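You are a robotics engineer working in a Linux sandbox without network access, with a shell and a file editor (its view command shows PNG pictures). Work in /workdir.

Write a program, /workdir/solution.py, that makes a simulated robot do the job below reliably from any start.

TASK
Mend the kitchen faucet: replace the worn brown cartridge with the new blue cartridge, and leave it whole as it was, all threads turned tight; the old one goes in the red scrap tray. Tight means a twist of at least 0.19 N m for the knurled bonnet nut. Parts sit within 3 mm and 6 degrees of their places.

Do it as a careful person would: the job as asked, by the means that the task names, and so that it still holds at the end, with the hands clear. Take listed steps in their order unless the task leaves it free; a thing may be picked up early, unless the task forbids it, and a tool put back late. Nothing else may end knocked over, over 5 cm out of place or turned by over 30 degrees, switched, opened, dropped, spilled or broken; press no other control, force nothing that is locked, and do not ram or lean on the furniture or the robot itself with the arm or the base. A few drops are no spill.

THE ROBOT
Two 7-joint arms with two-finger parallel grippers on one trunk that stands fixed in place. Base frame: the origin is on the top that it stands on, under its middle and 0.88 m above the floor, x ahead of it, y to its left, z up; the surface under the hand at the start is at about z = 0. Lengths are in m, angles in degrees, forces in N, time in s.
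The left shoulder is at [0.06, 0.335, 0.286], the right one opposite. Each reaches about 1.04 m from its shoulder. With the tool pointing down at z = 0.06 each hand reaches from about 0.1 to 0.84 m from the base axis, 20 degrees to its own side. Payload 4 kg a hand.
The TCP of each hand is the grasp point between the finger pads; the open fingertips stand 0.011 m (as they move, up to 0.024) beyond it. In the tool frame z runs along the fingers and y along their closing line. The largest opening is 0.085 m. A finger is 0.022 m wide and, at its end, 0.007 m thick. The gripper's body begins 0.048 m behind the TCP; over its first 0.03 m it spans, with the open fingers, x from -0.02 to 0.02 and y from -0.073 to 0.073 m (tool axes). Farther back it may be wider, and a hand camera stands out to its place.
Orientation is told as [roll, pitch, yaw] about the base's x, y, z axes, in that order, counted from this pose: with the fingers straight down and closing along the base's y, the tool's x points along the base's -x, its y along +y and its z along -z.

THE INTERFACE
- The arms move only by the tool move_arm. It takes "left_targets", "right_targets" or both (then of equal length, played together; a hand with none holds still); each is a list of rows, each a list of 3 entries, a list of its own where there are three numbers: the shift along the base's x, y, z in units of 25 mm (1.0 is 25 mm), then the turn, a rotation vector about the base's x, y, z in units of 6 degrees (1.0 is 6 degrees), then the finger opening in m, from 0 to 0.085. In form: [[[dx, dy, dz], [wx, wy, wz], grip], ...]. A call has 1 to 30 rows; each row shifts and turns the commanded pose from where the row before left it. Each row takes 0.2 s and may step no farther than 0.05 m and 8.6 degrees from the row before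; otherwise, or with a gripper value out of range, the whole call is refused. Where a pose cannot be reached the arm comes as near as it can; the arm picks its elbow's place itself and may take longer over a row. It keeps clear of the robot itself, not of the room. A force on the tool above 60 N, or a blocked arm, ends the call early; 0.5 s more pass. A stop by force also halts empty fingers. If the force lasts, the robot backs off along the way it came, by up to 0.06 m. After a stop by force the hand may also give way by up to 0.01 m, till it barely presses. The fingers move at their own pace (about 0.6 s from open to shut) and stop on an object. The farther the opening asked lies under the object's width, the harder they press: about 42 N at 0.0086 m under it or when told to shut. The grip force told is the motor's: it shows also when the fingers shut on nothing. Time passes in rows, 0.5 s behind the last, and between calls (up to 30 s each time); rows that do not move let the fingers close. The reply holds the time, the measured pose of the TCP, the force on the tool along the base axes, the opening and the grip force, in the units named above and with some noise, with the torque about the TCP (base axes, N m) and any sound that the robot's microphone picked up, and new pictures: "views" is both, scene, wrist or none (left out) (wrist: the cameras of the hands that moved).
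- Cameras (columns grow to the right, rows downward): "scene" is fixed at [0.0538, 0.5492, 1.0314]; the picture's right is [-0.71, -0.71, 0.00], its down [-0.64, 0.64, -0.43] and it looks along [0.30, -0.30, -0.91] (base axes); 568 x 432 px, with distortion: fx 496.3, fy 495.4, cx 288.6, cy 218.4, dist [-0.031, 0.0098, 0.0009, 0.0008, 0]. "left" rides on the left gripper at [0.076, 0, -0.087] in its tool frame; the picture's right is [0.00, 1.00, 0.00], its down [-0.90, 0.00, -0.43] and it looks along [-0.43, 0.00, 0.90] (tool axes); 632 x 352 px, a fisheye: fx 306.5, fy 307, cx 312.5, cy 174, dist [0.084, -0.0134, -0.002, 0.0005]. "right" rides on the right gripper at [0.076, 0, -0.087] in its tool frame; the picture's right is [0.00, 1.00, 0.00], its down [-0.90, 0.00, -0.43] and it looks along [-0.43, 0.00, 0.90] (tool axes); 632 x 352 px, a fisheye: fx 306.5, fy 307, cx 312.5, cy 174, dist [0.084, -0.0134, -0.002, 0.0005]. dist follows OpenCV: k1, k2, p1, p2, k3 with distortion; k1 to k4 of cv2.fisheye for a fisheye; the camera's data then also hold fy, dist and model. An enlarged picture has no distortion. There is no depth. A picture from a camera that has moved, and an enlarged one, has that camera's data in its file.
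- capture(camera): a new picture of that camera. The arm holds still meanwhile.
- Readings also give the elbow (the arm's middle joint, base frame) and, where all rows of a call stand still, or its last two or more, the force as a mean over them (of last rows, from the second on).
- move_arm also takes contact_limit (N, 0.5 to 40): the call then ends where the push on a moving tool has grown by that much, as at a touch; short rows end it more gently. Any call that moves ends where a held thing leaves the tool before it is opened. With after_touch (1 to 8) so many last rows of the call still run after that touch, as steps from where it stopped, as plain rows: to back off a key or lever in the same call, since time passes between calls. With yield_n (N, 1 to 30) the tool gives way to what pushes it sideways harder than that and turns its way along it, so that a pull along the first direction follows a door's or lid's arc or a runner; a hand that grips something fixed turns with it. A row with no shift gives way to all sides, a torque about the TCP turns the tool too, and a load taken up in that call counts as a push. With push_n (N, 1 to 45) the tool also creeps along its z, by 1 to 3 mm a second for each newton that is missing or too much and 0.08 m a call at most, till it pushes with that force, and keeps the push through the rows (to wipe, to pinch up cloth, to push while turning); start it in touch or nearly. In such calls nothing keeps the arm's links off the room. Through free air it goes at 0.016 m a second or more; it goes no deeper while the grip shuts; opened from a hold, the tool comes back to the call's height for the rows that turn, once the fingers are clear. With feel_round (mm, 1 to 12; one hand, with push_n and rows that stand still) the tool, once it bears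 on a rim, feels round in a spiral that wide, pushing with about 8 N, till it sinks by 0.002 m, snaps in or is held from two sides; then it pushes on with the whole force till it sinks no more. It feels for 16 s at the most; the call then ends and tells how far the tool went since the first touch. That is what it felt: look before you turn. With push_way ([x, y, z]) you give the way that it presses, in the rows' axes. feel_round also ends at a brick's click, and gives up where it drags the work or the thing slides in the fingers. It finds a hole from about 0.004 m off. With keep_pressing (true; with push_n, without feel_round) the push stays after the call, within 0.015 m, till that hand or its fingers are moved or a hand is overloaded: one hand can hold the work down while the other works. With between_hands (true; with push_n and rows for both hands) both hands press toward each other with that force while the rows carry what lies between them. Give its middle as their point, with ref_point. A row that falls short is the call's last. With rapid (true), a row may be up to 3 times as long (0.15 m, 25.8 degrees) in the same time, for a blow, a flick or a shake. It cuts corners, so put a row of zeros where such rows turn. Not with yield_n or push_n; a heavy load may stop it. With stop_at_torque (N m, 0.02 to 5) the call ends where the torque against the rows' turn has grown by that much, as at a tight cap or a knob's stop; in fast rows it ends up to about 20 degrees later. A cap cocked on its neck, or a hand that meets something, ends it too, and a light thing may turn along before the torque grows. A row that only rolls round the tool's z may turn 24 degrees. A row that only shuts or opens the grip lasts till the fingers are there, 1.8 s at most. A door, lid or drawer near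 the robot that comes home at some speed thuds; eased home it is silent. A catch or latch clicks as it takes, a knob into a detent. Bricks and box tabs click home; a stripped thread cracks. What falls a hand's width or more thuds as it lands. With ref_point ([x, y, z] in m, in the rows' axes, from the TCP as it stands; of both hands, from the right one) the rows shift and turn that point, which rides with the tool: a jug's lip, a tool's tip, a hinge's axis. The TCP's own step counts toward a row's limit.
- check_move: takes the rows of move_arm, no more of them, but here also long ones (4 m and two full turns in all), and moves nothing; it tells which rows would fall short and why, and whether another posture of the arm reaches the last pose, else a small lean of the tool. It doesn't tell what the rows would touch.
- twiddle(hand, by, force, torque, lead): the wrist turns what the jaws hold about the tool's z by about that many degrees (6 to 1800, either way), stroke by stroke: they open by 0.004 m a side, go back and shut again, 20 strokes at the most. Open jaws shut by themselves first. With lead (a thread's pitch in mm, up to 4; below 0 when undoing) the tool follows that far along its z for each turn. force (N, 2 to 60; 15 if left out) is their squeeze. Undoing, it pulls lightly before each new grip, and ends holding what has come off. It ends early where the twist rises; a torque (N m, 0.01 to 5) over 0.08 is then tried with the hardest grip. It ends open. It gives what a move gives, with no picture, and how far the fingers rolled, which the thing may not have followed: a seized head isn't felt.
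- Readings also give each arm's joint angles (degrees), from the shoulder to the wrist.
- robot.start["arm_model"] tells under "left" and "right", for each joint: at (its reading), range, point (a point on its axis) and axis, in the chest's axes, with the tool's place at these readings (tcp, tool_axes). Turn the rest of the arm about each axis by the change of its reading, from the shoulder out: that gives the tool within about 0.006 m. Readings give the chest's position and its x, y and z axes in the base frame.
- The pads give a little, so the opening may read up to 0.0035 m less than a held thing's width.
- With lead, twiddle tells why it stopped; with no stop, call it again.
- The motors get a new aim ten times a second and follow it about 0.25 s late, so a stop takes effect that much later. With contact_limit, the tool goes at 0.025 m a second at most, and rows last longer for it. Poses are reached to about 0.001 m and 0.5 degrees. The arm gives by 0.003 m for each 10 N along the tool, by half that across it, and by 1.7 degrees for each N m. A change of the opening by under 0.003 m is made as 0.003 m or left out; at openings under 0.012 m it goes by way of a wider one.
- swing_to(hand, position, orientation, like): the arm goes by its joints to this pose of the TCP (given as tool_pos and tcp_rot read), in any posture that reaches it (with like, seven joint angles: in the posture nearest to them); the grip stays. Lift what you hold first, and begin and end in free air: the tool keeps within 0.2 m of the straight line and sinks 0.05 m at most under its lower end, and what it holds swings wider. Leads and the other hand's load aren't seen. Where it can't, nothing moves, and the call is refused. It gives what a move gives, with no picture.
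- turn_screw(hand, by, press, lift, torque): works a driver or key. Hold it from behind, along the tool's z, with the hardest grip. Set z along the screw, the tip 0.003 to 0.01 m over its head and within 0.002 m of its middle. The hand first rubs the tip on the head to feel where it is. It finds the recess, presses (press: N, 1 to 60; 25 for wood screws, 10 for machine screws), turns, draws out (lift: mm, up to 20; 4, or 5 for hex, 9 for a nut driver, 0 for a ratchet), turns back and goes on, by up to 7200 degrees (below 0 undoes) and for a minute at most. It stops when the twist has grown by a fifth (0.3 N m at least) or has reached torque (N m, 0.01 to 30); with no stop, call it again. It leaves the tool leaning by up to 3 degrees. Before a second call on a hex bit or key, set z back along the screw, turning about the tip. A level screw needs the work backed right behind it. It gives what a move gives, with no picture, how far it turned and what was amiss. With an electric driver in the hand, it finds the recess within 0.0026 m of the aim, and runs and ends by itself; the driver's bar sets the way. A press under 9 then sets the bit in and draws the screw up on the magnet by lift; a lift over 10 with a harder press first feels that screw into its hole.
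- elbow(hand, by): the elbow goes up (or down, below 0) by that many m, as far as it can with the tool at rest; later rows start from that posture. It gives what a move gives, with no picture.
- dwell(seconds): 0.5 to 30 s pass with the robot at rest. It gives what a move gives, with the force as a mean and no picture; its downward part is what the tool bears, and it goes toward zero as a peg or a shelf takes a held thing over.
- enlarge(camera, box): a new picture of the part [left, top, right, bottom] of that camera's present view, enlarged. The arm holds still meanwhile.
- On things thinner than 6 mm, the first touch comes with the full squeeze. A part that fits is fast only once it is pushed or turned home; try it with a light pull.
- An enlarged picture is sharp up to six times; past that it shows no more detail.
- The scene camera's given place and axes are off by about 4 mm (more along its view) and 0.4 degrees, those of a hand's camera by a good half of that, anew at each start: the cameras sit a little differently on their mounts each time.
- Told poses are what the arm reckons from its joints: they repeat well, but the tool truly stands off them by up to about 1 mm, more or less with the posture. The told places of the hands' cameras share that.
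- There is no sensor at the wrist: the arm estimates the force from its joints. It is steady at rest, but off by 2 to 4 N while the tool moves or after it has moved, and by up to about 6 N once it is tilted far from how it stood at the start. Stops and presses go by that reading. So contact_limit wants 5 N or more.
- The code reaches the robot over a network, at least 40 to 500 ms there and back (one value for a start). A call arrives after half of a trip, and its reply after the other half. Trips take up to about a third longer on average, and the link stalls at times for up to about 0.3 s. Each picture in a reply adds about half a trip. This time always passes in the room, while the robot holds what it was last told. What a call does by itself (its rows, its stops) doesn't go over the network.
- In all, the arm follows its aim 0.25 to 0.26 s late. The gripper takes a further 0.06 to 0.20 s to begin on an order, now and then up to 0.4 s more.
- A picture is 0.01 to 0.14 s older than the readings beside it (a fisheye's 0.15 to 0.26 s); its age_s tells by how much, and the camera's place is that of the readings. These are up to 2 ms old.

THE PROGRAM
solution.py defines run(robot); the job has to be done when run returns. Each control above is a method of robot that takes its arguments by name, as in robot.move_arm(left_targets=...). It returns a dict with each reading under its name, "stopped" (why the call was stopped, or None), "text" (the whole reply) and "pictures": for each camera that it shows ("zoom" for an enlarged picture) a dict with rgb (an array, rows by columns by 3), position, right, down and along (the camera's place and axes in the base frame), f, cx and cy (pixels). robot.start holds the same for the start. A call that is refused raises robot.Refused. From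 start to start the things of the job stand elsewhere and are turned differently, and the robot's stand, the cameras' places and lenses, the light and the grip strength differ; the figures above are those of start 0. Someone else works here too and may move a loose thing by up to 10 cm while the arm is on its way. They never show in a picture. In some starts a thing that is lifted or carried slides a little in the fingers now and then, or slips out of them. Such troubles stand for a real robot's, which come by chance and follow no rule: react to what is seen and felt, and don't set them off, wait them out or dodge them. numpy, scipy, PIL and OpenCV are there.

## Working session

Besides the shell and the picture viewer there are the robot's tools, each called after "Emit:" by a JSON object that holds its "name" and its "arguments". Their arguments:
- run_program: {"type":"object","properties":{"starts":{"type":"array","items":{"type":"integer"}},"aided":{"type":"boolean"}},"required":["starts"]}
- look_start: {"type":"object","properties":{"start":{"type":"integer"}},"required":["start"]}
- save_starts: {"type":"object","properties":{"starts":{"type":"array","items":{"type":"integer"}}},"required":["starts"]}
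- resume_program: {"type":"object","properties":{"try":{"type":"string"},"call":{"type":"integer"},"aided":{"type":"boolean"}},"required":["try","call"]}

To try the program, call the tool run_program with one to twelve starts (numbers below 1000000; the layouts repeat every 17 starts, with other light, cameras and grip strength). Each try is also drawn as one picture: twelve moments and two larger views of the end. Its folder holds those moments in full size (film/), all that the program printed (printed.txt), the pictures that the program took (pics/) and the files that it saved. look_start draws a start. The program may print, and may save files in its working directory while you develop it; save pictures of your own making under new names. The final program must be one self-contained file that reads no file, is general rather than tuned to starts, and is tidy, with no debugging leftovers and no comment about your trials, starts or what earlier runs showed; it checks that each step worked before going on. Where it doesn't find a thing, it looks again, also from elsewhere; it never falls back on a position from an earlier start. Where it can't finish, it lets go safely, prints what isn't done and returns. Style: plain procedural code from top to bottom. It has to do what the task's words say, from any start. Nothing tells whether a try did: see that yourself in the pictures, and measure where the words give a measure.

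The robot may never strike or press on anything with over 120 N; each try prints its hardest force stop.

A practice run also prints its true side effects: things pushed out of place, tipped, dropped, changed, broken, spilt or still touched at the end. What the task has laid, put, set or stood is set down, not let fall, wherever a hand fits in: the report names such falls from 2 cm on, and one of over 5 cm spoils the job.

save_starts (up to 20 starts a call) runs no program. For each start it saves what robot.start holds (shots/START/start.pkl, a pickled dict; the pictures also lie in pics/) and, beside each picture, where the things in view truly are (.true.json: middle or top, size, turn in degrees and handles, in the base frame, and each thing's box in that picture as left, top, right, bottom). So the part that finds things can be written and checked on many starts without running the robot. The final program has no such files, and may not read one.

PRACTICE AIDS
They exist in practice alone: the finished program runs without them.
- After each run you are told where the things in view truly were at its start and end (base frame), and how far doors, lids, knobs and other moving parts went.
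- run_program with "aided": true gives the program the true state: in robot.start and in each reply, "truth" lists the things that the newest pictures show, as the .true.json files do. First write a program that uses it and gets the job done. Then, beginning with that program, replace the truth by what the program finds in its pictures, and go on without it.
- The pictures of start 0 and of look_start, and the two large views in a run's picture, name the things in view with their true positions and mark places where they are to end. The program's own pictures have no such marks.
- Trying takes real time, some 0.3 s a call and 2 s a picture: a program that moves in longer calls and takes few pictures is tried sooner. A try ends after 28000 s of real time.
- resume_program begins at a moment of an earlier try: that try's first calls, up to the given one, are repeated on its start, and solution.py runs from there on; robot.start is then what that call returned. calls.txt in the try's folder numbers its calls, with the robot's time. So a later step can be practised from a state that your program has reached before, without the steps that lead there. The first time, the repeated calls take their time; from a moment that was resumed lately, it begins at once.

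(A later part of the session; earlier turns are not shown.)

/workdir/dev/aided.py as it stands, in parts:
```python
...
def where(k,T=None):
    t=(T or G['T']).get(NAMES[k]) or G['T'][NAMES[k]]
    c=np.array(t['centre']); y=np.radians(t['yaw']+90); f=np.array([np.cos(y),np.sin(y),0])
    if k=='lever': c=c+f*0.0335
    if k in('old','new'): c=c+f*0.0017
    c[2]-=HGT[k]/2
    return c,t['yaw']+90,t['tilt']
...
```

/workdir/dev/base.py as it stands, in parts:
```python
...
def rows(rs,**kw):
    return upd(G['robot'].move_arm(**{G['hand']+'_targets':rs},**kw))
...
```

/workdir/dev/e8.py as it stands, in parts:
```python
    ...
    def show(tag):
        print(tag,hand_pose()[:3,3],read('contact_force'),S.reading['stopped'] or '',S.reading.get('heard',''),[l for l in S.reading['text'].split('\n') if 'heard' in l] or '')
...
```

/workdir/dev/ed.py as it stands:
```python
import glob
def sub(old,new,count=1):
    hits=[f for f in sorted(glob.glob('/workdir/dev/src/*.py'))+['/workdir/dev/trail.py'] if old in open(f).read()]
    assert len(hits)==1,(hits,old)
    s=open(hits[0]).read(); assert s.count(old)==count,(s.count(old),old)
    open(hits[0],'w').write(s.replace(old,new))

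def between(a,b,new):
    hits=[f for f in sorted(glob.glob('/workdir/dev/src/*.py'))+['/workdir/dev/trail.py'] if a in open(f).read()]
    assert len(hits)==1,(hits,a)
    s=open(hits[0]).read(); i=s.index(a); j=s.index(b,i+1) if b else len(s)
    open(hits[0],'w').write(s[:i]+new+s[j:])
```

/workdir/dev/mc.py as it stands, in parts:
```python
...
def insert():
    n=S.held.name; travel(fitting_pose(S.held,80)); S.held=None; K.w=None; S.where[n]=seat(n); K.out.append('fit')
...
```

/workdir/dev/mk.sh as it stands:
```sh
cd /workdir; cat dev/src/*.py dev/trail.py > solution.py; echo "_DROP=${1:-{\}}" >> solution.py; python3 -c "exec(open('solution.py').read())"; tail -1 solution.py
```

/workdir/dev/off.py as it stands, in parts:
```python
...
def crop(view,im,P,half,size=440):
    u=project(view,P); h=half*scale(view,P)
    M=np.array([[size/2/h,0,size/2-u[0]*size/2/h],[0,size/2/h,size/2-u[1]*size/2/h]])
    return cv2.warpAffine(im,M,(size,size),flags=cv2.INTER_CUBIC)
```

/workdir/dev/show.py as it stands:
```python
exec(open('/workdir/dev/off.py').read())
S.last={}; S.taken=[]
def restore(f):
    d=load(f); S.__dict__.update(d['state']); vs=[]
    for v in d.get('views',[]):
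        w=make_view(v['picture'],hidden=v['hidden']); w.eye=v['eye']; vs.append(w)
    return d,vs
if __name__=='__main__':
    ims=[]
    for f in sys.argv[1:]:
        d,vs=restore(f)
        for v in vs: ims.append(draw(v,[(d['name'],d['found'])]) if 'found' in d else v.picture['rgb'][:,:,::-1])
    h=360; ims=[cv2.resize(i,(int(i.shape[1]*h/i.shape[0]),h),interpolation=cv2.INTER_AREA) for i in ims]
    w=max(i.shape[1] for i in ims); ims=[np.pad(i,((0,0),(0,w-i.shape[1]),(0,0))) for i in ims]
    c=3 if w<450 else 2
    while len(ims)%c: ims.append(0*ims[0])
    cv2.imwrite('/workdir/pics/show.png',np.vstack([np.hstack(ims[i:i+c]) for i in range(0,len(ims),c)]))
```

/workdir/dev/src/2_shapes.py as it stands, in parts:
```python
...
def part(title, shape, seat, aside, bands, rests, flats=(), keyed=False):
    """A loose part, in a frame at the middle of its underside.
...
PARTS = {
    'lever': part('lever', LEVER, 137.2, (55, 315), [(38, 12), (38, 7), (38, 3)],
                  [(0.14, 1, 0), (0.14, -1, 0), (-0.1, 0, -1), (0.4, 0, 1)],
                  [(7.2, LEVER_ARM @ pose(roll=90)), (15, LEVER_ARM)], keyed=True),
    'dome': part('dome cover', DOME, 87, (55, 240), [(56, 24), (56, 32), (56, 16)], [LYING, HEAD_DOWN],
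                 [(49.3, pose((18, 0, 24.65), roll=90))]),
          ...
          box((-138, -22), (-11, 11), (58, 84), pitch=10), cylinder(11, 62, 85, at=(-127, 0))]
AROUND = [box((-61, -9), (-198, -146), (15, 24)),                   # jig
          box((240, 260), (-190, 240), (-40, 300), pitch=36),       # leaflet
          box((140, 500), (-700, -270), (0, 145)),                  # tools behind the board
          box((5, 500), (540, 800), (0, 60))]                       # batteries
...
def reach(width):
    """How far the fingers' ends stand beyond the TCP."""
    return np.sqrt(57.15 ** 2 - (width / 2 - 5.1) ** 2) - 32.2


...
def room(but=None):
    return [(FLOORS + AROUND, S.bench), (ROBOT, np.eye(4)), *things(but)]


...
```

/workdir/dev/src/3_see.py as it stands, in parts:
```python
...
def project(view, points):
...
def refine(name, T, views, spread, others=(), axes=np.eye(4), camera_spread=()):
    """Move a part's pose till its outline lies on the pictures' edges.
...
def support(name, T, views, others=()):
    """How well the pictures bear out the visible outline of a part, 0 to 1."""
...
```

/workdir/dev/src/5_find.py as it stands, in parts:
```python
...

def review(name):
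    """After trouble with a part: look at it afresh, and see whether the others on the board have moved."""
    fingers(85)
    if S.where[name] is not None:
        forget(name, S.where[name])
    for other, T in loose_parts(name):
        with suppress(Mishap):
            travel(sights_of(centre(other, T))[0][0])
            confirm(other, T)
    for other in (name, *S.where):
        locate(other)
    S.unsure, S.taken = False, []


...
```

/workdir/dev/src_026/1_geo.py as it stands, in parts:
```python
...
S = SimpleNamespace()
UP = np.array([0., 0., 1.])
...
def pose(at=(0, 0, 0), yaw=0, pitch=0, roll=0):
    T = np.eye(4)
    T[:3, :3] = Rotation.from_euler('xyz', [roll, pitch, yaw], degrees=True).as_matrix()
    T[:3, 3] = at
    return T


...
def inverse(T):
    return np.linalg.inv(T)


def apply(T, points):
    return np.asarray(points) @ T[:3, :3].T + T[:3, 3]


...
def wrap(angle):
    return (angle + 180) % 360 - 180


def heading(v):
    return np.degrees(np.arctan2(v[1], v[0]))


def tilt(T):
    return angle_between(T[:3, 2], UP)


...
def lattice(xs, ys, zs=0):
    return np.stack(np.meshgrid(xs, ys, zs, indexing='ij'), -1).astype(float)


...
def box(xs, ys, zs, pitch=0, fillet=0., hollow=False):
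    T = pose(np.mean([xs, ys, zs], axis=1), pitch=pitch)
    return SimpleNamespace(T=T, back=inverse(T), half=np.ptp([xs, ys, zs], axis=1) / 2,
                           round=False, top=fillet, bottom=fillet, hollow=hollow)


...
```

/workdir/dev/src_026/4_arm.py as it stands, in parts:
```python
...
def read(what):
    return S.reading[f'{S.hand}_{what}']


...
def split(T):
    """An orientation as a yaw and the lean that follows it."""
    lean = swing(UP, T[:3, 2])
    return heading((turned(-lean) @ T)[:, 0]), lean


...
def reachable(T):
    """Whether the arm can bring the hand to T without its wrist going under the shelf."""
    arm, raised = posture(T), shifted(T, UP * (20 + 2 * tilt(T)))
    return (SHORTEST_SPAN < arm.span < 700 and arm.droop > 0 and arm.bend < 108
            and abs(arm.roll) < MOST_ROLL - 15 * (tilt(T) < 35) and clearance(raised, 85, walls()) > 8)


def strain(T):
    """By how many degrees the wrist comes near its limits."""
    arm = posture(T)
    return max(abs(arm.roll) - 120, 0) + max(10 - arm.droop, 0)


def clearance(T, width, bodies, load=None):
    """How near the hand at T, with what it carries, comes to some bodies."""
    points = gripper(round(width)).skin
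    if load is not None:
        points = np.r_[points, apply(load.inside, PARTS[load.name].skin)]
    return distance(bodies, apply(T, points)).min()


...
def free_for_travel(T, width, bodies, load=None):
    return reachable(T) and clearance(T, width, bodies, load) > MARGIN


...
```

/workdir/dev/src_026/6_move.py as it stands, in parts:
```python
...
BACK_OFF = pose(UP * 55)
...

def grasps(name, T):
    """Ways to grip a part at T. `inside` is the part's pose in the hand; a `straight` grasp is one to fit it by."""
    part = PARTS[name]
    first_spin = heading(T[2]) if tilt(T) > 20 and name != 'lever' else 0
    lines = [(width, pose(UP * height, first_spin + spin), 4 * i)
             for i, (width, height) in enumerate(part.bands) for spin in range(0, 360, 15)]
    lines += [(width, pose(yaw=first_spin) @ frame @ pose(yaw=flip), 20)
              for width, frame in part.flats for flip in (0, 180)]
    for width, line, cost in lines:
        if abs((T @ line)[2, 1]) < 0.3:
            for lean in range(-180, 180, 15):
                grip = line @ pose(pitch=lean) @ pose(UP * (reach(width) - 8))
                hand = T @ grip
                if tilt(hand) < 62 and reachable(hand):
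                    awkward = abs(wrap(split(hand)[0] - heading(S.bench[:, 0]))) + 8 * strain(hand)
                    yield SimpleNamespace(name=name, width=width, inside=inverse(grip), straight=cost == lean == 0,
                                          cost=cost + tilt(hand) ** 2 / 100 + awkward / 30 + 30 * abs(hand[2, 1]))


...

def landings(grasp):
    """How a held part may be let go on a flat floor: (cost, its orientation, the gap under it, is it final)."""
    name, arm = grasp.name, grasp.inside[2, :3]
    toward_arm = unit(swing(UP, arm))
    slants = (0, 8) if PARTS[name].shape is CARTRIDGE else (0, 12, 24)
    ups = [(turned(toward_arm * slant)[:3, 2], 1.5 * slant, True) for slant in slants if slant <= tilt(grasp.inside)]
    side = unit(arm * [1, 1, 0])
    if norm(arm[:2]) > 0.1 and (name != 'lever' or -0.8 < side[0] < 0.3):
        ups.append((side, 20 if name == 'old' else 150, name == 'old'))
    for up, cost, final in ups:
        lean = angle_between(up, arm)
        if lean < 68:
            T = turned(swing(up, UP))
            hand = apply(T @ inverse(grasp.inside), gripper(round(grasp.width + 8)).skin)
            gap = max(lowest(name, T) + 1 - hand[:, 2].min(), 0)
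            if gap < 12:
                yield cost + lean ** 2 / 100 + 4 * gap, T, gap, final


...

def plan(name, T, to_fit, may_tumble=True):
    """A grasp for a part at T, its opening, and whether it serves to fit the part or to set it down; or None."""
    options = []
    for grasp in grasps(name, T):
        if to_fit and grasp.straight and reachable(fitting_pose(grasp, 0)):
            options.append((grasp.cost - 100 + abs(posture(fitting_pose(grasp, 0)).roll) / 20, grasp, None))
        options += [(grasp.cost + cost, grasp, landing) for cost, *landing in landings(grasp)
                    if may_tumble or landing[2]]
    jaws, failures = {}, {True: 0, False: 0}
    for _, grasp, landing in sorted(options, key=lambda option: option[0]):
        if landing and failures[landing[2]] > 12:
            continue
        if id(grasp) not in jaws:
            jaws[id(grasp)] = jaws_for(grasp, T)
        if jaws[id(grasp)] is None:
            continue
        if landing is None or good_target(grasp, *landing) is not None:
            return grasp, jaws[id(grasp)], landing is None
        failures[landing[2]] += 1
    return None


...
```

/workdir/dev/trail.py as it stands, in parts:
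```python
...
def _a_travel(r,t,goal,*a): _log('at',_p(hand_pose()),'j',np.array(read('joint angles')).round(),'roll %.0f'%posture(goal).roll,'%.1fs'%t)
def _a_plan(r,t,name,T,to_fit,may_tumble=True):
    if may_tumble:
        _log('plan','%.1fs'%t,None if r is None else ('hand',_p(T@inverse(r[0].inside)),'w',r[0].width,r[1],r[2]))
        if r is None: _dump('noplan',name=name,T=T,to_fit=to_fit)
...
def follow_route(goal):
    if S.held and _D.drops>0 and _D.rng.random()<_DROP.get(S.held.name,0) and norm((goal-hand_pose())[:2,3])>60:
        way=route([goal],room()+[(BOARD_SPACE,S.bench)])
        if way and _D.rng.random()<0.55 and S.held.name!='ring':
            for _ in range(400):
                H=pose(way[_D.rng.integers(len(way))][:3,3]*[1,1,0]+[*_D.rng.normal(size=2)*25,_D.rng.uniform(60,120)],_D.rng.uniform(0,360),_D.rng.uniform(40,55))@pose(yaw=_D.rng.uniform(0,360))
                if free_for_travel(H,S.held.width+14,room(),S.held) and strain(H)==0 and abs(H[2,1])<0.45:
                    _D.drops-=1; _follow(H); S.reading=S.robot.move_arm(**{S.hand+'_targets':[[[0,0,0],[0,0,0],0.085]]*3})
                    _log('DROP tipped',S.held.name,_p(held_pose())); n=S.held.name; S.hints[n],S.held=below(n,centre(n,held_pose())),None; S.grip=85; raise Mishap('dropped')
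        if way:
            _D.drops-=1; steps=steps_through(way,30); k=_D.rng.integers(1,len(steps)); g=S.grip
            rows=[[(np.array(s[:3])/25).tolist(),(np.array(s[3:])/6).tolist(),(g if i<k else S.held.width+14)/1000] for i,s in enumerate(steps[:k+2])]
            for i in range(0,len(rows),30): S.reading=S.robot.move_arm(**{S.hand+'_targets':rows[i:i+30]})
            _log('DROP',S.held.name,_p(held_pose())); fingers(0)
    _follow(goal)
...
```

```bash
cd /workdir && python3 - <<'E'
import sys; sys.path.insert(0,'/workdir/dev')
from ed import *
between("def grasps(name, T):","def landings(",'''def grasps(name, T, makeshift=False):
    """Ways to grip a part at T. `inside` is the part's pose in the hand; a `straight` grasp is one to fit it by.

    A `makeshift` grasp, for a tight spot, is by the fingers' very ends and may bear on a rib.
    """
    part, (depth, step, give) = PARTS[name], (3.5, 7.5, 3.5) if makeshift else (8, 15, 0.6)
    first_spin = heading(T[2]) if tilt(T) > 20 and name != 'lever' else 0
    lines = [(width, pose(UP * height, first_spin + spin), 4 * i)
             for i, (width, height) in enumerate(part.bands) for spin in np.arange(0, 360, step) if i or not makeshift]
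    lines += [(width, pose(yaw=first_spin) @ frame @ pose(yaw=flip), 20)
              for width, frame in part.flats for flip in (0, 180)]
    for width, line, cost in lines:
        if abs((T @ line)[2, 1]) < (0.45 if makeshift else 0.3):
            for lean in np.arange(-180, 180, step):
                grip = line @ pose(pitch=lean) @ pose(UP * (reach(width) - depth))
                hand = T @ grip
                if tilt(hand) < 62 and reachable(hand) and clearance(hand, width, [(part.shape, T)]) > -give:
                    awkward = abs(wrap(split(hand)[0] - heading(S.bench[:, 0]))) + 8 * strain(hand)
                    yield SimpleNamespace(name=name, width=width, inside=inverse(grip), straight=cost == lean == 0,
                                          cost=cost + tilt(hand) ** 2 / 100 + awkward / 30 + 30 * abs(hand[2, 1]))


def jaws_for(grasp, T):
    """The opening with which the hand can come to a part at T for this grasp, or None."""
    hand, itself, bodies = T @ inverse(grasp.inside), [(PARTS[grasp.name].shape, T)], room(grasp.name)
    for width in np.minimum(grasp.width + np.array([18, 12, 8]), 85):
        way = [hand @ pose(UP * back) for back in (0, 12, 30)]
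        if (all(clearance(at, width, bodies) > 0.8 and clearance(at, width, itself) > 2 for at in way)
                and free_for_travel(hand @ BACK_OFF, width, bodies)):
            return width
    return None


''')
sub("def plan(name, T, to_fit, may_tumble=True):","def plan(name, T, to_fit, may_tumble=True, makeshift=False):")
sub("""    for grasp in grasps(name, T):
        if to_fit""","""    for grasp in grasps(name, T, makeshift):
        if to_fit""")
sub("""        review(name)
        chosen = plan(name, S.where[name], to_fit)
""","""        review(name)
        chosen = plan(name, S.where[name], to_fit) or plan(name, S.where[name], to_fit, makeshift=True)
""")
sub("""AROUND = [box((-61, -9), (-198, -146), (15, 24)),                   # jig
""","""AROUND = [box((-61, -9), (-198, -146), (15, 24)),                   # jig
          box((-56, -14), (-193, -151), (15, 60), hollow=True),
""")
sub("def _a_plan(r,t,name,T,to_fit,may_tumble=True):","def _a_plan(r,t,name,T,to_fit,may_tumble=True,makeshift=False):")
E
cat > /tmp/e.py <<'E'
__name__='x'; exec(open('/workdir/dev/show.py').read())
for f in sys.argv[1:]:
    d,_=restore(f); name,T=d['name'],d['T']; t=time.time()
    for mk in (False,True):
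        r=plan(name,T,d['to_fit'],makeshift=mk); H=inverse(S.bench)@T@inverse(r[0].inside) if r else None
        print(f,name,mk,r and (r[0].width,r[1],r[2],H[:3,3],tilt(H)),'%.1fs'%(time.time()-t))
        if r: break
E
python3 /tmp/e.py runs/027_start311/d018_noplan.pkl /tmp/mc_31_183.pkl /tmp/mc_32_{5,20,98,166,188}.pkl
cat > /tmp/f.py <<'E'
__name__='x'; exec(open('/workdir/dev/show.py').read())
ims=[]
for f in sys.argv[1:]:
    d,vs=restore(f); v=vs[1]; im=v.picture['rgb'][:,:,::-1].copy()
    for xs,ys in (((-61,-9),(-198,-146)),((-56,-14),(-193,-151))):
        c=[(xs[0],ys[0],24),(xs[1],ys[0],24),(xs[1],ys[1],24),(xs[0],ys[1],24)]
        cv2.polylines(im,[project(v,apply(S.bench,c)).round().astype(np.int32)],True,(0,255,0),1)
    ims.append(crop(v,im,apply(S.bench,(-35,-172,24)),60,400))
cv2.imwrite('/tmp/a.png',np.hstack(ims))
E
python3 /tmp/f.py runs/027_start311/d002_ident_new.pkl runs/025_start{217,227}/d002_ident_new.pkl
```

```text
runs/027_start311/d018_noplan.pkl old False None 0.1s
runs/027_start311/d018_noplan.pkl old True (35, np.int64(53), False, array([ -29.52, -173.04,   54.84]), np.float64(15.512599637013635)) 0.3s
/tmp/mc_31_183.pkl ring False None 0.7s
/tmp/mc_31_183.pkl ring True None 1.9s
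/tmp/mc_32_5.pkl lever False None 0.3s
/tmp/mc_32_5.pkl lever True None 3.0s
/tmp/mc_32_20.pkl ring False None 1.0s
/tmp/mc_32_20.pkl ring True None 3.3s
/tmp/mc_32_98.pkl ring False None 0.9s
/tmp/mc_32_98.pkl ring True None 2.6s
/tmp/mc_32_166.pkl new False None 7.7s
/tmp/mc_32_166.pkl new True (35, np.int64(53), False, array([124.76,  44.03,  48.22]), np.float64(50.380133129499605)) 8.3s
/tmp/mc_32_188.pkl ring False None 1.5s
/tmp/mc_32_188.pkl ring True None 4.4s
```

View /tmp/a.png

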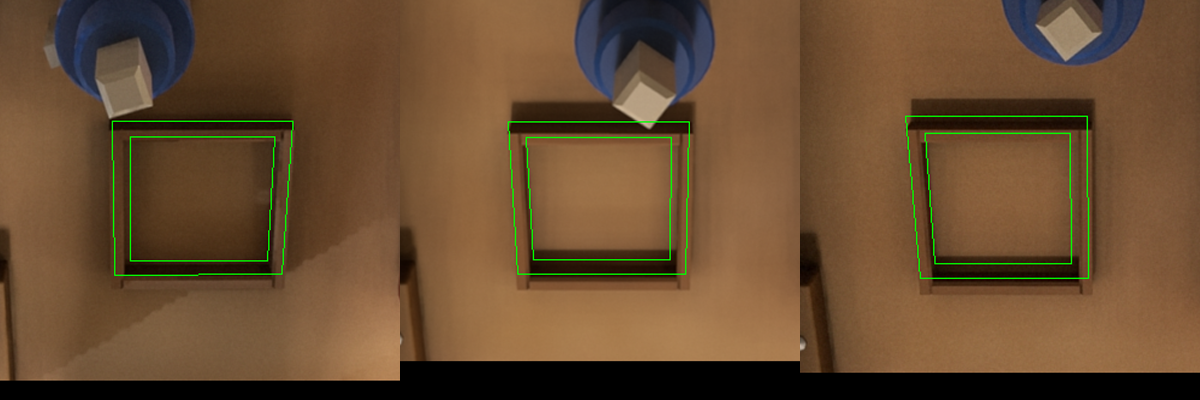

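```bash
cd /workdir && cat > /tmp/f.py <<'E'
__name__='x'; exec(open('/workdir/dev/show.py').read())
for f in sys.argv[1:]:
    d,vs=restore(f); res=[]
    for h in (10,12,14):
      for o,i in ((25,21),(25.5,21.5),(26,22),(25,22),(24.5,21.5),(26,23)):
        PARTS['jig']=part('jig',[box((-o,o),(-o,o),(0,h)),box((-i,i),(-i,i),(0,h),hollow=True)],0,0,[],[])
        T=refine('jig',S.bench@pose((-35,-172,15)),vs,(3,3,0,0,0,1)); res.append((support('jig',T,vs),h,o,i,(inverse(S.bench)@T)[:3,3]))
    for r in sorted(res,key=lambda r:-r[0])[:3]: print(r)
E
python3 /tmp/f.py runs/027_start311/d002_ident_new.pkl runs/025_start{217,227}/d002_ident_new.pkl
```

```text
(np.float64(0.48133000784594776), 14, 25, 21, array([ -37.59, -172.91,   15.  ]))
(np.float64(0.4786622175536786), 10, 25, 22, array([ -37.32, -172.61,   15.  ]))
(np.float64(0.4616470888516791), 14, 25, 22, array([ -37.64, -172.59,   15.  ]))
(np.float64(0.47220863704285976), 10, 25, 22, array([ -35.33, -171.45,   15.  ]))
(np.float64(0.4636297578440962), 10, 26, 22, array([ -35.66, -173.15,   15.  ]))
(np.float64(0.4482744865543371), 14, 25, 21, array([ -38.45, -171.06,   15.  ]))
(np.float64(0.49579290427653017), 10, 25, 21, array([ -37.25, -170.31,   15.  ]))
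(np.float64(0.4924152379156322), 10, 26, 22, array([ -35.82, -173.18,   15.  ]))
(np.float64(0.47534320959867243), 14, 25, 22, array([ -35.93, -171.4 ,   15.  ]))
```

```bash
cd /workdir && cat > /tmp/g.py <<'E'
__name__='x'; exec(open('/workdir/dev/show.py').read())
d,vs=restore(sys.argv[1]); rows=[]
for z in (25,29):
    g=apply(S.bench,lattice(np.arange(-2,-72,-0.2),np.arange(-137,-207,-0.2),z)[:,:,0])
    ims=[np.clip(cv2.remap(v.picture['rgb'][:,:,::-1],project(v,g).astype(np.float32),None,cv2.INTER_CUBIC)*1.7,0,255).astype(np.uint8) for v in vs]
    for im in ims:
        for k in (50,300): im[k,::6]=(0,255,0); im[::6,k]=(0,255,0)
    rows.append(np.hstack(ims))
cv2.imwrite('/tmp/a.png',np.vstack(rows))
E
python3 /tmp/g.py runs/025_start227/d002_ident_new.pkl
```

```text
(no output)
```

View /tmp/a.png

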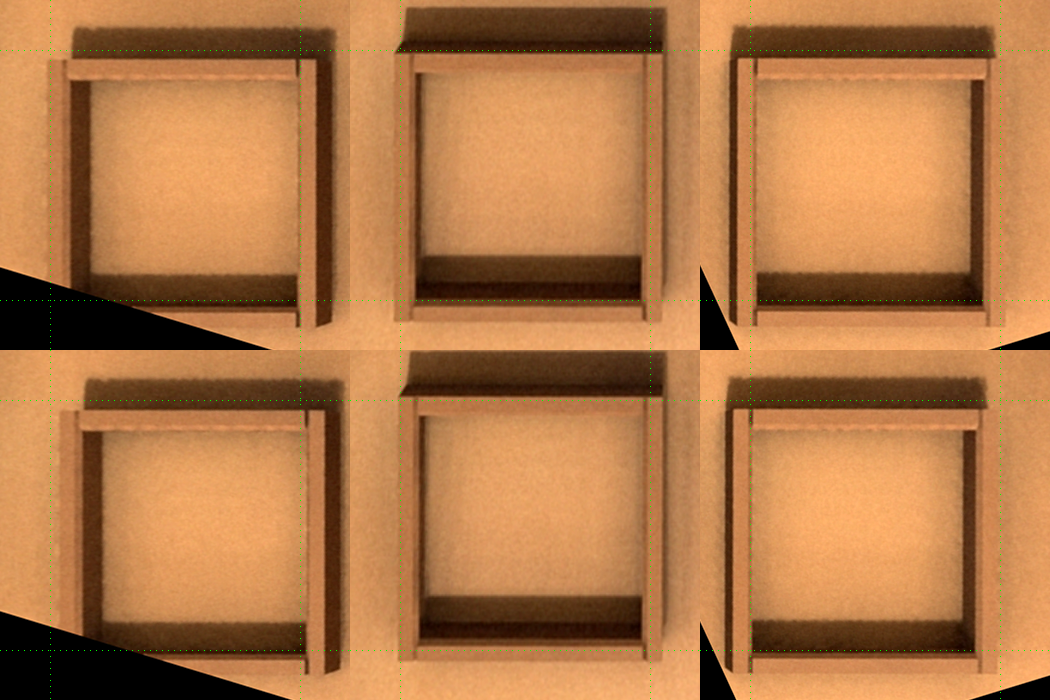

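```bash
cd /workdir && python3 - <<'E'
import sys; sys.path.insert(0,'/workdir/dev')
from ed import *
sub("""AROUND = [box((-61, -9), (-198, -146), (15, 24)),                   # jig
          box((-56, -14), (-193, -151), (15, 60), hollow=True),
""","""AROUND = [box((-67, -13), (-199, -145), (15, 23)),                  # jig
          box((-62, -18), (-194, -150), (15, 60), hollow=True),
""")
E
python3 /tmp/e.py runs/027_start311/d018_noplan.pkl; sh dev/mk.sh
```

```text
runs/027_start311/d018_noplan.pkl old False None 0.1s
runs/027_start311/d018_noplan.pkl old True (35, np.int64(53), False, array([ -29.52, -173.04,   54.84]), np.float64(15.512599637013635)) 0.4s
_DROP={}
```

Emit:
{"name": "run_program", "arguments": {"starts": [311,5,9,102,206,208,209], "aided": true}}

```text
start 311: the program ran to its end; ended at 904 s after 434 calls; force stops 0; side effects: none; picture: runs/028_start311/film.png
truly, at the start (base frame, m): new blue cartridge middle [0.278, 0.399, 0.053], turned -148.0 degrees; dome cover middle [0.216, 0.537, 0.112], turned -76.0 degrees; lever handle middle [0.184, 0.528, 0.155], turned -76.0 degrees; red scrap tray top [0.278, 0.253, 0.019], turned -76.0 degrees; line laser middle [0.503, 0.484, 0.408], turned -166.0 degrees; line laser switch middle [0.513, 0.487, 0.463], turned to -25.0 degrees (shut -25.0, open 25.0); outlet tester middle [0.506, 0.351, 0.377], turned -76.0 degrees; laser measure middle [0.471, 0.61, 0.374], turned -166.0 degrees; laser measure button middle [0.486, 0.614, 0.391], slid to -0.0 (shut 0.0, open 0.003); carpenters pencil middle [0.59, 0.124, 0.364], turned -163.0 degrees; staple gun lever middle [0.598, 0.07, 0.134], turned to -0.0 degrees (shut 0.0, open 24.0); tape measure middle [0.568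, 0.232, 0.38], turned -96.0 degrees; filled panel middle [0.299, 0.03, 0.01], turned -73.0 degrees; voltage pen middle [0.444, 0.706, 0.37], turned -166.0 degrees; staple gun middle [0.573, 0.059, 0.058], turned -156.0 degrees; sander switch middle [0.463, 0.262, 0.108], turned to -25.0 degrees (shut -25.0, open 25.0)
truly, at the end (base frame, m): dome cover middle [0.217, 0.537, 0.112], turned -76.0 degrees; lever handle middle [0.183, 0.528, 0.156], turned -75.0 degrees; worn brown cartridge middle [0.28, 0.253, 0.057], turned -76.0 degrees; red scrap tray top [0.278, 0.254, 0.019], turned -76.0 degrees; faucet body middle [0.169, 0.525, 0.058], turned -76.0 degrees; faucet job board middle [0.206, 0.535, 0.015], turned -76.0 degrees; laser measure middle [0.471, 0.61, 0.374], turned -166.0 degrees; laser measure button middle [0.486, 0.614, 0.391], slid to -0.0 (shut 0.0, open 0.003); voltage pen middle [0.444, 0.706, 0.37], turned -166.0 degrees; line laser middle [0.503, 0.484, 0.408], turned -166.0 degrees; faucet leaflet middle [0.443, 0.649, 0.133], turned -76.0 degrees; voltage pen button middle [0.49, 0.718, 0.383], slid to -0.0 (shut 0.0, open 0.003); line laser switch middle [0.513, 0.487, 0.463], turned to -25.0 degrees (shut -25.0, open 25.0); moisture meter middle [0.416, 0.803, 0.373], turned -166.0 degrees; outlet tester middle [0.506, 0.351, 0.377], turned -76.0 degrees; red scrap tray middle [0.278, 0.254, 0.029], turned -76.0 degrees
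truly, parts that move: line laser switch turns from -25 (shut) to 25 (open) degrees: -25 at the start, -25 to -25 on the way, -25 at the end; laser measure button slides from 0 (shut) to 3 (open) mm: -0 at the start, -0 to -0 on the way, -0 at the end; staple gun lever turns from 0 (shut) to 24 (open) degrees: -0 at the start, -0 to -0 on the way, -0 at the end; sander switch turns from -25 (shut) to 25 (open) degrees: -25 at the start, -25 to -25 on the way, -25 at the end; voltage pen button slides from 0 (shut) to 3 (open) mm: -0 at the start, -0 to -0 on the way, -0 at the end; moisture meter button slides from 0 (shut) to 3 (open) mm: -0 at the start, -0 to -0 on the way, -0 at the end; sanding pad turns from 0 (shut) to 360 (open) degrees: -0 at the start, -0 to -0 on the way, -0 at the end; sander battery gauge button slides from 0 (shut) to 2 (open) mm: -0 at the start, -0 to -0 on the way, -0 at the end
Trying anew: the lever slipped out of the fingers.
The faucet is mended.

start 5: the program ran to its end; ended at 850 s after 438 calls; force stops 0; side effects: none; picture: runs/028_start5/film.png
truly, at the start (base frame, m): new blue cartridge middle [0.278, 0.399, 0.053], turned -148.0 degrees; dome cover middle [0.216, 0.537, 0.112], turned -76.0 degrees; lever handle middle [0.184, 0.528, 0.155], turned -76.0 degrees; red scrap tray top [0.278, 0.253, 0.019], turned -76.0 degrees; line laser middle [0.503, 0.484, 0.408], turned -166.0 degrees; line laser switch middle [0.513, 0.487, 0.463], turned to -25.0 degrees (shut -25.0, open 25.0); outlet tester middle [0.506, 0.351, 0.377], turned -76.0 degrees; carpenters pencil middle [0.59, 0.124, 0.364], turned -163.0 degrees; laser measure middle [0.471, 0.61, 0.374], turned -166.0 degrees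; laser measure button middle [0.486, 0.614, 0.391], slid to -0.0 (shut 0.0, open 0.003); tape measure middle [0.568, 0.232, 0.38], turned -96.0 degrees; voltage pen middle [0.444, 0.706, 0.37], turned -166.0 degrees; staple gun lever middle [0.598, 0.07, 0.134], turned to -0.0 degrees (shut 0.0, open 24.0); voltage pen button middle [0.49, 0.718, 0.383], slid to -0.0 (shut 0.0, open 0.003); sander switch middle [0.463, 0.262, 0.108], turned to -25.0 degrees (shut -25.0, open 25.0); filled panel middle [0.299, 0.03, 0.01], turned -73.0 degrees
truly, at the end (base frame, m): dome cover middle [0.217, 0.538, 0.112], turned -75.0 degrees; lever handle middle [0.184, 0.529, 0.156], turned -76.0 degrees; worn brown cartridge middle [0.281, 0.249, 0.057], turned -76.0 degrees; red scrap tray top [0.278, 0.253, 0.019], turned -76.0 degrees; faucet body middle [0.17, 0.525, 0.058], turned -76.0 degrees; faucet job board middle [0.207, 0.534, 0.015], turned -76.0 degrees; laser measure middle [0.471, 0.61, 0.374], turned -166.0 degrees; laser measure button middle [0.486, 0.614, 0.391], slid to -0.0 (shut 0.0, open 0.003); voltage pen middle [0.444, 0.706, 0.37], turned -166.0 degrees; line laser middle [0.503, 0.484, 0.408], turned -166.0 degrees; faucet leaflet middle [0.443, 0.648, 0.133], turned -77.0 degrees; voltage pen button middle [0.49, 0.718, 0.383], slid to -0.0 (shut 0.0, open 0.003); line laser switch middle [0.513, 0.487, 0.463], turned to -25.0 degrees (shut -25.0, open 25.0); moisture meter middle [0.416, 0.803, 0.373], turned -166.0 degrees; outlet tester middle [0.506, 0.351, 0.377], turned -76.0 degrees; moisture meter button middle [0.443, 0.809, 0.389], slid to -0.0 (shut 0.0, open 0.003)
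truly, parts that move: line laser switch turns from -25 (shut) to 25 (open) degrees: -25 at the start, -25 to -25 on the way, -25 at the end; laser measure button slides from 0 (shut) to 3 (open) mm: -0 at the start, -0 to -0 on the way, -0 at the end; staple gun lever turns from 0 (shut) to 24 (open) degrees: -0 at the start, -0 to -0 on the way, -0 at the end; voltage pen button slides from 0 (shut) to 3 (open) mm: -0 at the start, -0 to -0 on the way, -0 at the end; sander switch turns from -25 (shut) to 25 (open) degrees: -25 at the start, -25 to -25 on the way, -25 at the end; moisture meter button slides from 0 (shut) to 3 (open) mm: -0 at the start, -0 to -0 on the way, -0 at the end; sanding pad turns from 0 (shut) to 360 (open) degrees: -0 at the start, -0 to -0 on the way, -0 at the end; sander battery gauge button slides from 0 (shut) to 2 (open) mm: -0 at the start, -0 to -0 on the way, -0 at the end
Trying anew: the pressure ring slipped out of the fingers.
The faucet is mended.

start 9: the program ran to its end; ended at 921 s after 495 calls; force stops 0; side effects: none; picture: runs/028_start9/film.png
truly, at the start (base frame, m): new blue cartridge middle [0.421, 0.139, 0.053], turned -53.0 degrees; dome cover middle [0.441, 0.332, 0.112], turned -103.0 degrees; lever handle middle [0.408, 0.34, 0.155], turned -103.0 degrees; red scrap tray top [0.364, 0.052, 0.019], turned -103.0 degrees; outlet tester middle [0.611, 0.032, 0.377], turned -103.0 degrees; sander switch middle [0.531, -0.026, 0.108], turned to -25.0 degrees (shut -25.0, open 25.0); tape measure middle [0.61, -0.101, 0.38], turned -123.0 degrees; moisture meter middle [0.741, 0.474, 0.373], turned 167.0 degrees; voltage pen middle [0.721, 0.376, 0.37], turned 167.0 degrees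; red scrap tray middle [0.364, 0.052, 0.029], turned -103.0 degrees; laser measure middle [0.7, 0.278, 0.374], turned 167.0 degrees; moisture meter button middle [0.768, 0.468, 0.389], slid to -0.0 (shut 0.0, open 0.003); line laser middle [0.67, 0.152, 0.408], turned 167.0 degrees; laser measure button middle [0.716, 0.275, 0.391], slid to -0.0 (shut 0.0, open 0.003); voltage pen button middle [0.767, 0.365, 0.383], slid to -0.0 (shut 0.0, open 0.003); carpenters pencil middle [0.58, -0.207, 0.364], turned 170.0 degrees
truly, at the end (base frame, m): dome cover middle [0.442, 0.332, 0.112], turned -103.0 degrees; lever handle middle [0.409, 0.34, 0.156], turned -104.0 degrees; worn brown cartridge middle [0.359, 0.053, 0.057], turned -103.0 degrees; red scrap tray top [0.364, 0.052, 0.019], turned -103.0 degrees; faucet body middle [0.394, 0.343, 0.058], turned -104.0 degrees; faucet job board middle [0.431, 0.334, 0.015], turned -103.0 degrees; laser measure middle [0.7, 0.278, 0.374], turned 167.0 degrees; laser measure button middle [0.716, 0.275, 0.391], slid to -0.0 (shut 0.0, open 0.003); voltage pen middle [0.721, 0.376, 0.37], turned 167.0 degrees; line laser middle [0.67, 0.152, 0.408], turned 167.0 degrees; faucet leaflet middle [0.683, 0.294, 0.133], turned -103.0 degrees; voltage pen button middle [0.767, 0.365, 0.383], slid to -0.0 (shut 0.0, open 0.003); line laser switch middle [0.68, 0.15, 0.463], turned to -25.0 degrees (shut -25.0, open 25.0); moisture meter middle [0.741, 0.474, 0.373], turned 167.0 degrees; outlet tester middle [0.611, 0.032, 0.377], turned -103.0 degrees; moisture meter button middle [0.768, 0.468, 0.389], slid to -0.0 (shut 0.0, open 0.003)
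truly, parts that move: sander switch turns from -25 (shut) to 25 (open) degrees: -25 at the start, -25 to -25 on the way, -25 at the end; moisture meter button slides from 0 (shut) to 3 (open) mm: -0 at the start, -0 to -0 on the way, -0 at the end; laser measure button slides from 0 (shut) to 3 (open) mm: -0 at the start, -0 to -0 on the way, -0 at the end; voltage pen button slides from 0 (shut) to 3 (open) mm: -0 at the start, -0 to -0 on the way, -0 at the end; sanding pad turns from 0 (shut) to 360 (open) degrees: -0 at the start, -0 to -0 on the way, -0 at the end; spares drawer slides from 0 (shut) to 133 (open) mm: 0 at the start, 0 to 0 on the way, 0 at the end; sander battery gauge button slides from 0 (shut) to 2 (open) mm: -0 at the start, -0 to -0 on the way, -0 at the end; sander battery release button slides from 0 (shut) to 3 (open) mm: -0 at the start, -0 to -0 on the way, -0 at the end
The faucet is mended.

start 102: the program ran to its end; ended at 806 s after 372 calls; force stops 0; side effects: none; picture: runs/028_start102/film.png
truly, at the start (base frame, m): new blue cartridge middle [0.199, 0.274, 0.053], turned -76.0 degrees; dome cover middle [0.318, 0.413, 0.112], turned -91.0 degrees; lever handle middle [0.285, 0.414, 0.155], turned -91.0 degrees; red scrap tray top [0.304, 0.123, 0.019], turned -91.0 degrees; sander switch middle [0.484, 0.083, 0.108], turned to -25.0 degrees (shut -25.0, open 25.0); outlet tester middle [0.549, 0.157, 0.377], turned -91.0 degrees; tape measure middle [0.577, 0.027, 0.38], turned -111.0 degrees; voltage pen middle [0.582, 0.517, 0.37], turned 179.0 degrees; moisture meter middle [0.581, 0.617, 0.373], turned 179.0 degrees; orbital sander middle [0.528, 0.068, 0.078], turned 89.0 degrees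; line laser middle [0.581, 0.287, 0.408], turned 179.0 degrees; red scrap tray middle [0.304, 0.123, 0.029], turned -91.0 degrees; staple gun lever middle [0.564, -0.138, 0.134], turned to -0.0 degrees (shut 0.0, open 24.0); sander battery middle [0.605, 0.079, 0.083], turned 89.0 degrees; sanding pad middle [0.528, 0.078, 0.007], turned to -0.0 degrees (shut 0.0, open 360.0); filled panel middle [0.265, -0.098, 0.01], turned -88.0 degrees
truly, at the end (base frame, m): dome cover middle [0.319, 0.414, 0.112], turned -91.0 degrees; lever handle middle [0.285, 0.414, 0.156], turned -91.0 degrees; worn brown cartridge middle [0.3, 0.124, 0.057], turned -91.0 degrees; red scrap tray top [0.304, 0.123, 0.019], turned -91.0 degrees; faucet body middle [0.27, 0.414, 0.058], turned -91.0 degrees; faucet job board middle [0.308, 0.413, 0.015], turned -91.0 degrees; voltage pen middle [0.582, 0.517, 0.37], turned 179.0 degrees; faucet leaflet middle [0.555, 0.427, 0.133], turned -92.0 degrees; moisture meter middle [0.581, 0.617, 0.373], turned 179.0 degrees; red scrap tray middle [0.304, 0.123, 0.029], turned -91.0 degrees; sander switch middle [0.484, 0.083, 0.108], turned to -25.0 degrees (shut -25.0, open 25.0)
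truly, parts that move: sander switch turns from -25 (shut) to 25 (open) degrees: -25 at the start, -25 to -25 on the way, -25 at the end; staple gun lever turns from 0 (shut) to 24 (open) degrees: -0 at the start, -0 to -0 on the way, -0 at the end; sanding pad turns from 0 (shut) to 360 (open) degrees: -0 at the start, -0 to -0 on the way, -0 at the end; spares drawer slides from 0 (shut) to 133 (open) mm: 0 at the start, 0 to 0 on the way, 0 at the end; sander battery gauge button slides from 0 (shut) to 2 (open) mm: -0 at the start, -0 to -0 on the way, -0 at the end
The faucet is mended.

start 206: the program ran to its end; ended at 966 s after 504 calls; force stops 0; side effects: none; picture: runs/028_start206/film.png
truly, at the start (base frame, m): new blue cartridge middle [0.403, 0.186, 0.053], turned 49.0 degrees; dome cover middle [0.363, 0.348, 0.112], turned -97.0 degrees; lever handle middle [0.329, 0.352, 0.155], turned -97.0 degrees; red scrap tray top [0.319, 0.061, 0.019], turned -97.0 degrees; outlet tester middle [0.567, 0.071, 0.377], turned -97.0 degrees; sander switch middle [0.495, 0.003, 0.108], turned to -25.0 degrees (shut -25.0, open 25.0); tape measure middle [0.582, -0.062, 0.38], turned -117.0 degrees; red scrap tray middle [0.319, 0.061, 0.029], turned -97.0 degrees; orbital sander middle [0.537, -0.016, 0.078], turned 83.0 degrees; line laser middle [0.612, 0.196, 0.408], turned 173.0 degrees; carpenters pencil middle [0.564, -0.171, 0.364], turned 176.0 degrees; laser measure middle [0.627, 0.325, 0.374], turned 173.0 degrees; laser measure button middle [0.643, 0.324, 0.391], slid to -0.0 (shut 0.0, open 0.003); sander battery middle [0.614, -0.013, 0.083], turned 83.0 degrees; sanding pad middle [0.538, -0.007, 0.007], turned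 to -0.0 degrees (shut 0.0, open 360.0); voltage pen middle [0.636, 0.425, 0.37], turned 173.0 degrees
truly, at the end (base frame, m): dome cover middle [0.363, 0.348, 0.112], turned -97.0 degrees; lever handle middle [0.33, 0.352, 0.156], turned -97.0 degrees; worn brown cartridge middle [0.32, 0.06, 0.057], turned -96.0 degrees; red scrap tray top [0.32, 0.061, 0.019], turned -97.0 degrees; faucet body middle [0.315, 0.354, 0.058], turned -97.0 degrees; faucet job board middle [0.353, 0.349, 0.015], turned -97.0 degrees; laser measure middle [0.627, 0.325, 0.374], turned 173.0 degrees; laser measure button middle [0.643, 0.324, 0.391], slid to -0.0 (shut 0.0, open 0.003); voltage pen middle [0.636, 0.425, 0.37], turned 173.0 degrees; line laser middle [0.612, 0.196, 0.408], turned 173.0 degrees; faucet leaflet middle [0.609, 0.343, 0.133], turned -97.0 degrees; moisture meter middle [0.644, 0.525, 0.373], turned 173.0 degrees; outlet tester middle [0.567, 0.071, 0.377], turned -97.0 degrees; red scrap tray middle [0.32, 0.061, 0.029], turned -97.0 degrees; sander switch middle [0.495, 0.003, 0.108], turned to -25.0 degrees (shut -25.0, open 25.0)
truly, parts that move: sander switch turns from -25 (shut) to 25 (open) degrees: -25 at the start, -25 to -25 on the way, -25 at the end; laser measure button slides from 0 (shut) to 3 (open) mm: -0 at the start, -0 to -0 on the way, -0 at the end; sanding pad turns from 0 (shut) to 360 (open) degrees: -0 at the start, -0 to -0 on the way, -0 at the end; flat battery gauge button slides from 0 (shut) to 2 (open) mm: -0 at the start, -0 to -0 on the way, -0 at the end; sander battery gauge button slides from 0 (shut) to 2 (open) mm: -0 at the start, -0 to -0 on the way, -0 at the end; staple gun lever turns from 0 (shut) to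 24 (open) degrees: -0 at the start, -0 to -0 on the way, -0 at the end
The faucet is mended.

start 208: the program ran to its end; ended at 1285 s after 553 calls; force stops 0; side effects: none; picture: runs/028_start208/film.png
truly, at the start (base frame, m): new blue cartridge middle [0.443, -0.314, 0.053], turned 94.0 degrees; dome cover middle [0.378, -0.173, 0.112], turned -79.0 degrees; lever handle middle [0.345, -0.179, 0.155], turned -79.0 degrees; red scrap tray top [0.422, -0.46, 0.019], turned -79.0 degrees; moisture meter middle [0.595, 0.079, 0.373], turned -169.0 degrees; voltage pen middle [0.616, -0.018, 0.37], turned -169.0 degrees; moisture meter button middle [0.622, 0.085, 0.389], slid to -0.0 (shut 0.0, open 0.003); laser measure middle [0.637, -0.116, 0.374], turned -169.0 degrees; laser measure button middle [0.653, -0.113, 0.391], slid to -0.0 (shut 0.0, open 0.003); stud finder middle [0.578, 0.198, 0.376], turned -169.0 degrees; outlet tester middle [0.656, -0.377, 0.377], turned -79.0 degrees; tape measure middle [0.709, -0.499, 0.38], turned -99.0 degrees; sander switch middle [0.607, -0.463, 0.108], turned to -25.0 degrees (shut -25.0, open 25.0); line laser middle [0.661, -0.244, 0.408], turned -169.0 degrees; carpenters pencil middle [0.725, -0.609, 0.364], turned -166.0 degrees; faucet leaflet middle [0.608, -0.074, 0.133], turned -80.0 degrees
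truly, at the end (base frame, m): new blue cartridge middle [0.377, -0.173, 0.117], turned -80.0 degrees; dome cover middle [0.379, -0.173, 0.112], turned -76.0 degrees; lever handle middle [0.345, -0.18, 0.156], turned -78.0 degrees; worn brown cartridge middle [0.423, -0.46, 0.057], turned -79.0 degrees; red scrap tray top [0.422, -0.46, 0.019], turned -79.0 degrees; faucet body middle [0.331, -0.182, 0.058], turned -80.0 degrees; faucet job board middle [0.369, -0.175, 0.015], turned -79.0 degrees; laser measure middle [0.637, -0.116, 0.374], turned -169.0 degrees; spares drawer middle [0.545, 0.405, 0.307], slid to 0.0 (shut 0.0, open 0.133); voltage pen middle [0.616, -0.018, 0.37], turned -169.0 degrees; line laser middle [0.661, -0.244, 0.408], turned -169.0 degrees; faucet leaflet middle [0.608, -0.074, 0.133], turned -80.0 degrees; line laser switch middle [0.671, -0.242, 0.463], turned to -25.0 degrees (shut -25.0, open 25.0); moisture meter middle [0.595, 0.079, 0.373], turned -169.0 degrees; outlet tester middle [0.656, -0.377, 0.377], turned -79.0 degrees; moisture meter button middle [0.622, 0.085, 0.389], slid to -0.0 (shut 0.0, open 0.003)
truly, parts that move: moisture meter button slides from 0 (shut) to 3 (open) mm: -0 at the start, -0 to -0 on the way, -0 at the end; laser measure button slides from 0 (shut) to 3 (open) mm: -0 at the start, -0 to -0 on the way, -0 at the end; sander switch turns from -25 (shut) to 25 (open) degrees: -25 at the start, -25 to -25 on the way, -25 at the end; spares drawer slides from 0 (shut) to 133 (open) mm: 0 at the start, 0 to 0 on the way, 0 at the end; line laser switch turns from -25 (shut) to 25 (open) degrees: -25 at the start, -25 to -25 on the way, -25 at the end; sanding pad turns from 0 (shut) to 360 (open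) degrees: -0 at the start, -0 to -0 on the way, -0 at the end; sander battery gauge button slides from 0 (shut) to 2 (open) mm: -0 at the start, -0 to -0 on the way, -0 at the end
Trying anew: the bonnet nut slipped out of the fingers.
Trying anew: the bonnet nut is not where it was.
The faucet is mended.

start 209: the program ran to its end; ended at 964 s after 454 calls; force stops 0; side effects: none; picture: runs/028_start209/film.png
truly, at the start (base frame, m): new blue cartridge middle [0.278, 0.399, 0.053], turned -148.0 degrees; dome cover middle [0.216, 0.537, 0.112], turned -76.0 degrees; lever handle middle [0.184, 0.528, 0.155], turned -76.0 degrees; red scrap tray top [0.278, 0.253, 0.019], turned -76.0 degrees; line laser middle [0.503, 0.484, 0.408], turned -166.0 degrees; carpenters pencil middle [0.59, 0.124, 0.364], turned -163.0 degrees; outlet tester middle [0.506, 0.351, 0.377], turned -76.0 degrees; laser measure middle [0.471, 0.61, 0.374], turned -166.0 degrees; laser measure button middle [0.486, 0.614, 0.391], slid to -0.0 (shut 0.0, open 0.003); tape measure middle [0.568, 0.232, 0.38], turned -96.0 degrees; voltage pen middle [0.444, 0.706, 0.37], turned -166.0 degrees; staple gun lever middle [0.598, 0.07, 0.134], turned to -0.0 degrees (shut 0.0, open 24.0); sander switch middle [0.463, 0.262, 0.108], turned to -25.0 degrees (shut -25.0, open 25.0); voltage pen button middle [0.49, 0.718, 0.383], slid to -0.0 (shut 0.0, open 0.003); filled panel middle [0.299, 0.03, 0.01], turned -73.0 degrees; staple gun middle [0.573, 0.059, 0.058], turned -156.0 degrees
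truly, at the end (base frame, m): dome cover middle [0.217, 0.538, 0.112], turned -76.0 degrees; lever handle middle [0.184, 0.528, 0.156], turned -75.0 degrees; worn brown cartridge middle [0.277, 0.255, 0.057], turned -76.0 degrees; red scrap tray top [0.278, 0.253, 0.019], turned -76.0 degrees; faucet body middle [0.17, 0.525, 0.058], turned -76.0 degrees; faucet job board middle [0.207, 0.534, 0.015], turned -76.0 degrees; laser measure middle [0.471, 0.61, 0.374], turned -166.0 degrees; laser measure button middle [0.486, 0.614, 0.391], slid to -0.0 (shut 0.0, open 0.003); voltage pen middle [0.444, 0.706, 0.37], turned -166.0 degrees; line laser middle [0.503, 0.484, 0.408], turned -166.0 degrees; faucet leaflet middle [0.443, 0.648, 0.133], turned -77.0 degrees; voltage pen button middle [0.49, 0.718, 0.383], slid to -0.0 (shut 0.0, open 0.003); moisture meter middle [0.416, 0.803, 0.373], turned -166.0 degrees; outlet tester middle [0.506, 0.351, 0.377], turned -76.0 degrees; moisture meter button middle [0.443, 0.809, 0.389], slid to -0.0 (shut 0.0, open 0.003); red scrap tray middle [0.278, 0.253, 0.029], turned -76.0 degrees
truly, parts that move: laser measure button slides from 0 (shut) to 3 (open) mm: -0 at the start, -0 to -0 on the way, -0 at the end; staple gun lever turns from 0 (shut) to 24 (open) degrees: -0 at the start, -0 to -0 on the way, -0 at the end; sander switch turns from -25 (shut) to 25 (open) degrees: -25 at the start, -25 to -25 on the way, -25 at the end; voltage pen button slides from 0 (shut) to 3 (open) mm: -0 at the start, -0 to -0 on the way, -0 at the end; moisture meter button slides from 0 (shut) to 3 (open) mm: -0 at the start, -0 to -0 on the way, -0 at the end; sanding pad turns from 0 (shut) to 360 (open) degrees: -0 at the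 start, -0 to -0 on the way, -0 at the end; sander battery gauge button slides from 0 (shut) to 2 (open) mm: -0 at the start, -0 to -0 on the way, -0 at the end
The faucet is mended.
```

```bash
cd /workdir && python3 dev/sum.py 028 | grep -v "marks\|errs\|identified new" | cut -c1-170 | head -40; sed -i "s/_D.rng.random()<0.55 and S.held.name/_D.rng.random()<_DROP.get('tip',0) and S.held.name/; s/k=_D.rng.integers(1,len(steps));/k=_D.rng.integers(1,min(len(steps),10));/" dev/trail.py; sh dev/mk.sh "dict(dict.fromkeys(PARTS,0.3))"
```

```text
== 028_start102 372 806.0 end cpu 38 unwinds 1
== 028_start206 504 966.2 end cpu 36 unwinds 1
== 028_start208 553 1284.9 end cpu 176 unwinds 1
   233 521.4 !! Mishap the bonnet nut slipped out of the fingers | hand [11.4 82.2 150.5] y0.2 t0.2 w0.0 stopped in row 8 (right hand): the held thing l
   247 556.8 identified nut 0.27 [12.7 74.4 68.4] y0.2 t97.3 3s
   247 556.8 identified nut 0.24 [63.1 75.1 49.1] y-174.7 t111.2 3s
   273 643.5 identified nut 0.80 [8.6 199.5 58.3] y83.0 t179.8 4s
   301 712.7 identified nut 0.77 [-4.1 176.4 41.8] y-30.1 t90.2 4s
   330 781.8 identified nut 0.77 [17.8 168.7 17.2] y0.1 t0.1 4s
   333 795.7 !! Mishap the bonnet nut is not where it was | hand [18.4 169.1 106.6] y0.2 t0.2 w68.0 None
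   348 831.0 identified nut 0.14 [-24.2 174.3 44.9] y-89.6 t90.8 3s
   348 831.0 identified nut 0.31 [-10.5 146.5 58.4] y-90.9 t74.6 3s
   376 921.0 identified nut 0.78 [-21.1 230. 17.3] y-0.0 t0.3 3s
== 028_start209 454 963.4 end cpu 38 unwinds 2
== 028_start311 434 904.3 end cpu 55 unwinds 1
   66 160.7 !! Mishap the lever slipped out of the fingers | hand [45.2 264.3 107.7] y0.1 t0.4 w4.2 stopped in row 15 (left hand): the held thing left t
   78 187.8 identified lever 0.69 [35.6 232.8 17.7] y2.0 t0.4 6s
   218 495.6 play {'push_n': 10, 'feel_round': 3} True [-0.1 -0.5 145.5] y44.9 t0.7 F [-0.3, 1.0, -0.1] M [-0.16, 0.11, 0.08] ['the left tool went since
== 028_start5 438 849.5 end cpu 57 unwinds 1
   226 441.5 !! Mishap the pressure ring slipped out of the fingers | hand [-26.8 90.7 121.8] y-0.3 t0.7 w0.0 stopped in row 7 (left hand): the held thi
   244 475.1 identified ring 0.68 [-27. 124.7 15.5] y-0.2 t4.7 2s
   252 492.6 identified ring 0.76 [-26.9 124.9 16.5] y-0.1 t5.5 2s
   271 533.2 identified ring 0.76 [-26.9 124.9 16.3] y-0.2 t6.7 2s
== 028_start9 495 920.8 end cpu 37 unwinds 1
_DROP=dict(dict.fromkeys(PARTS,0.3))
```

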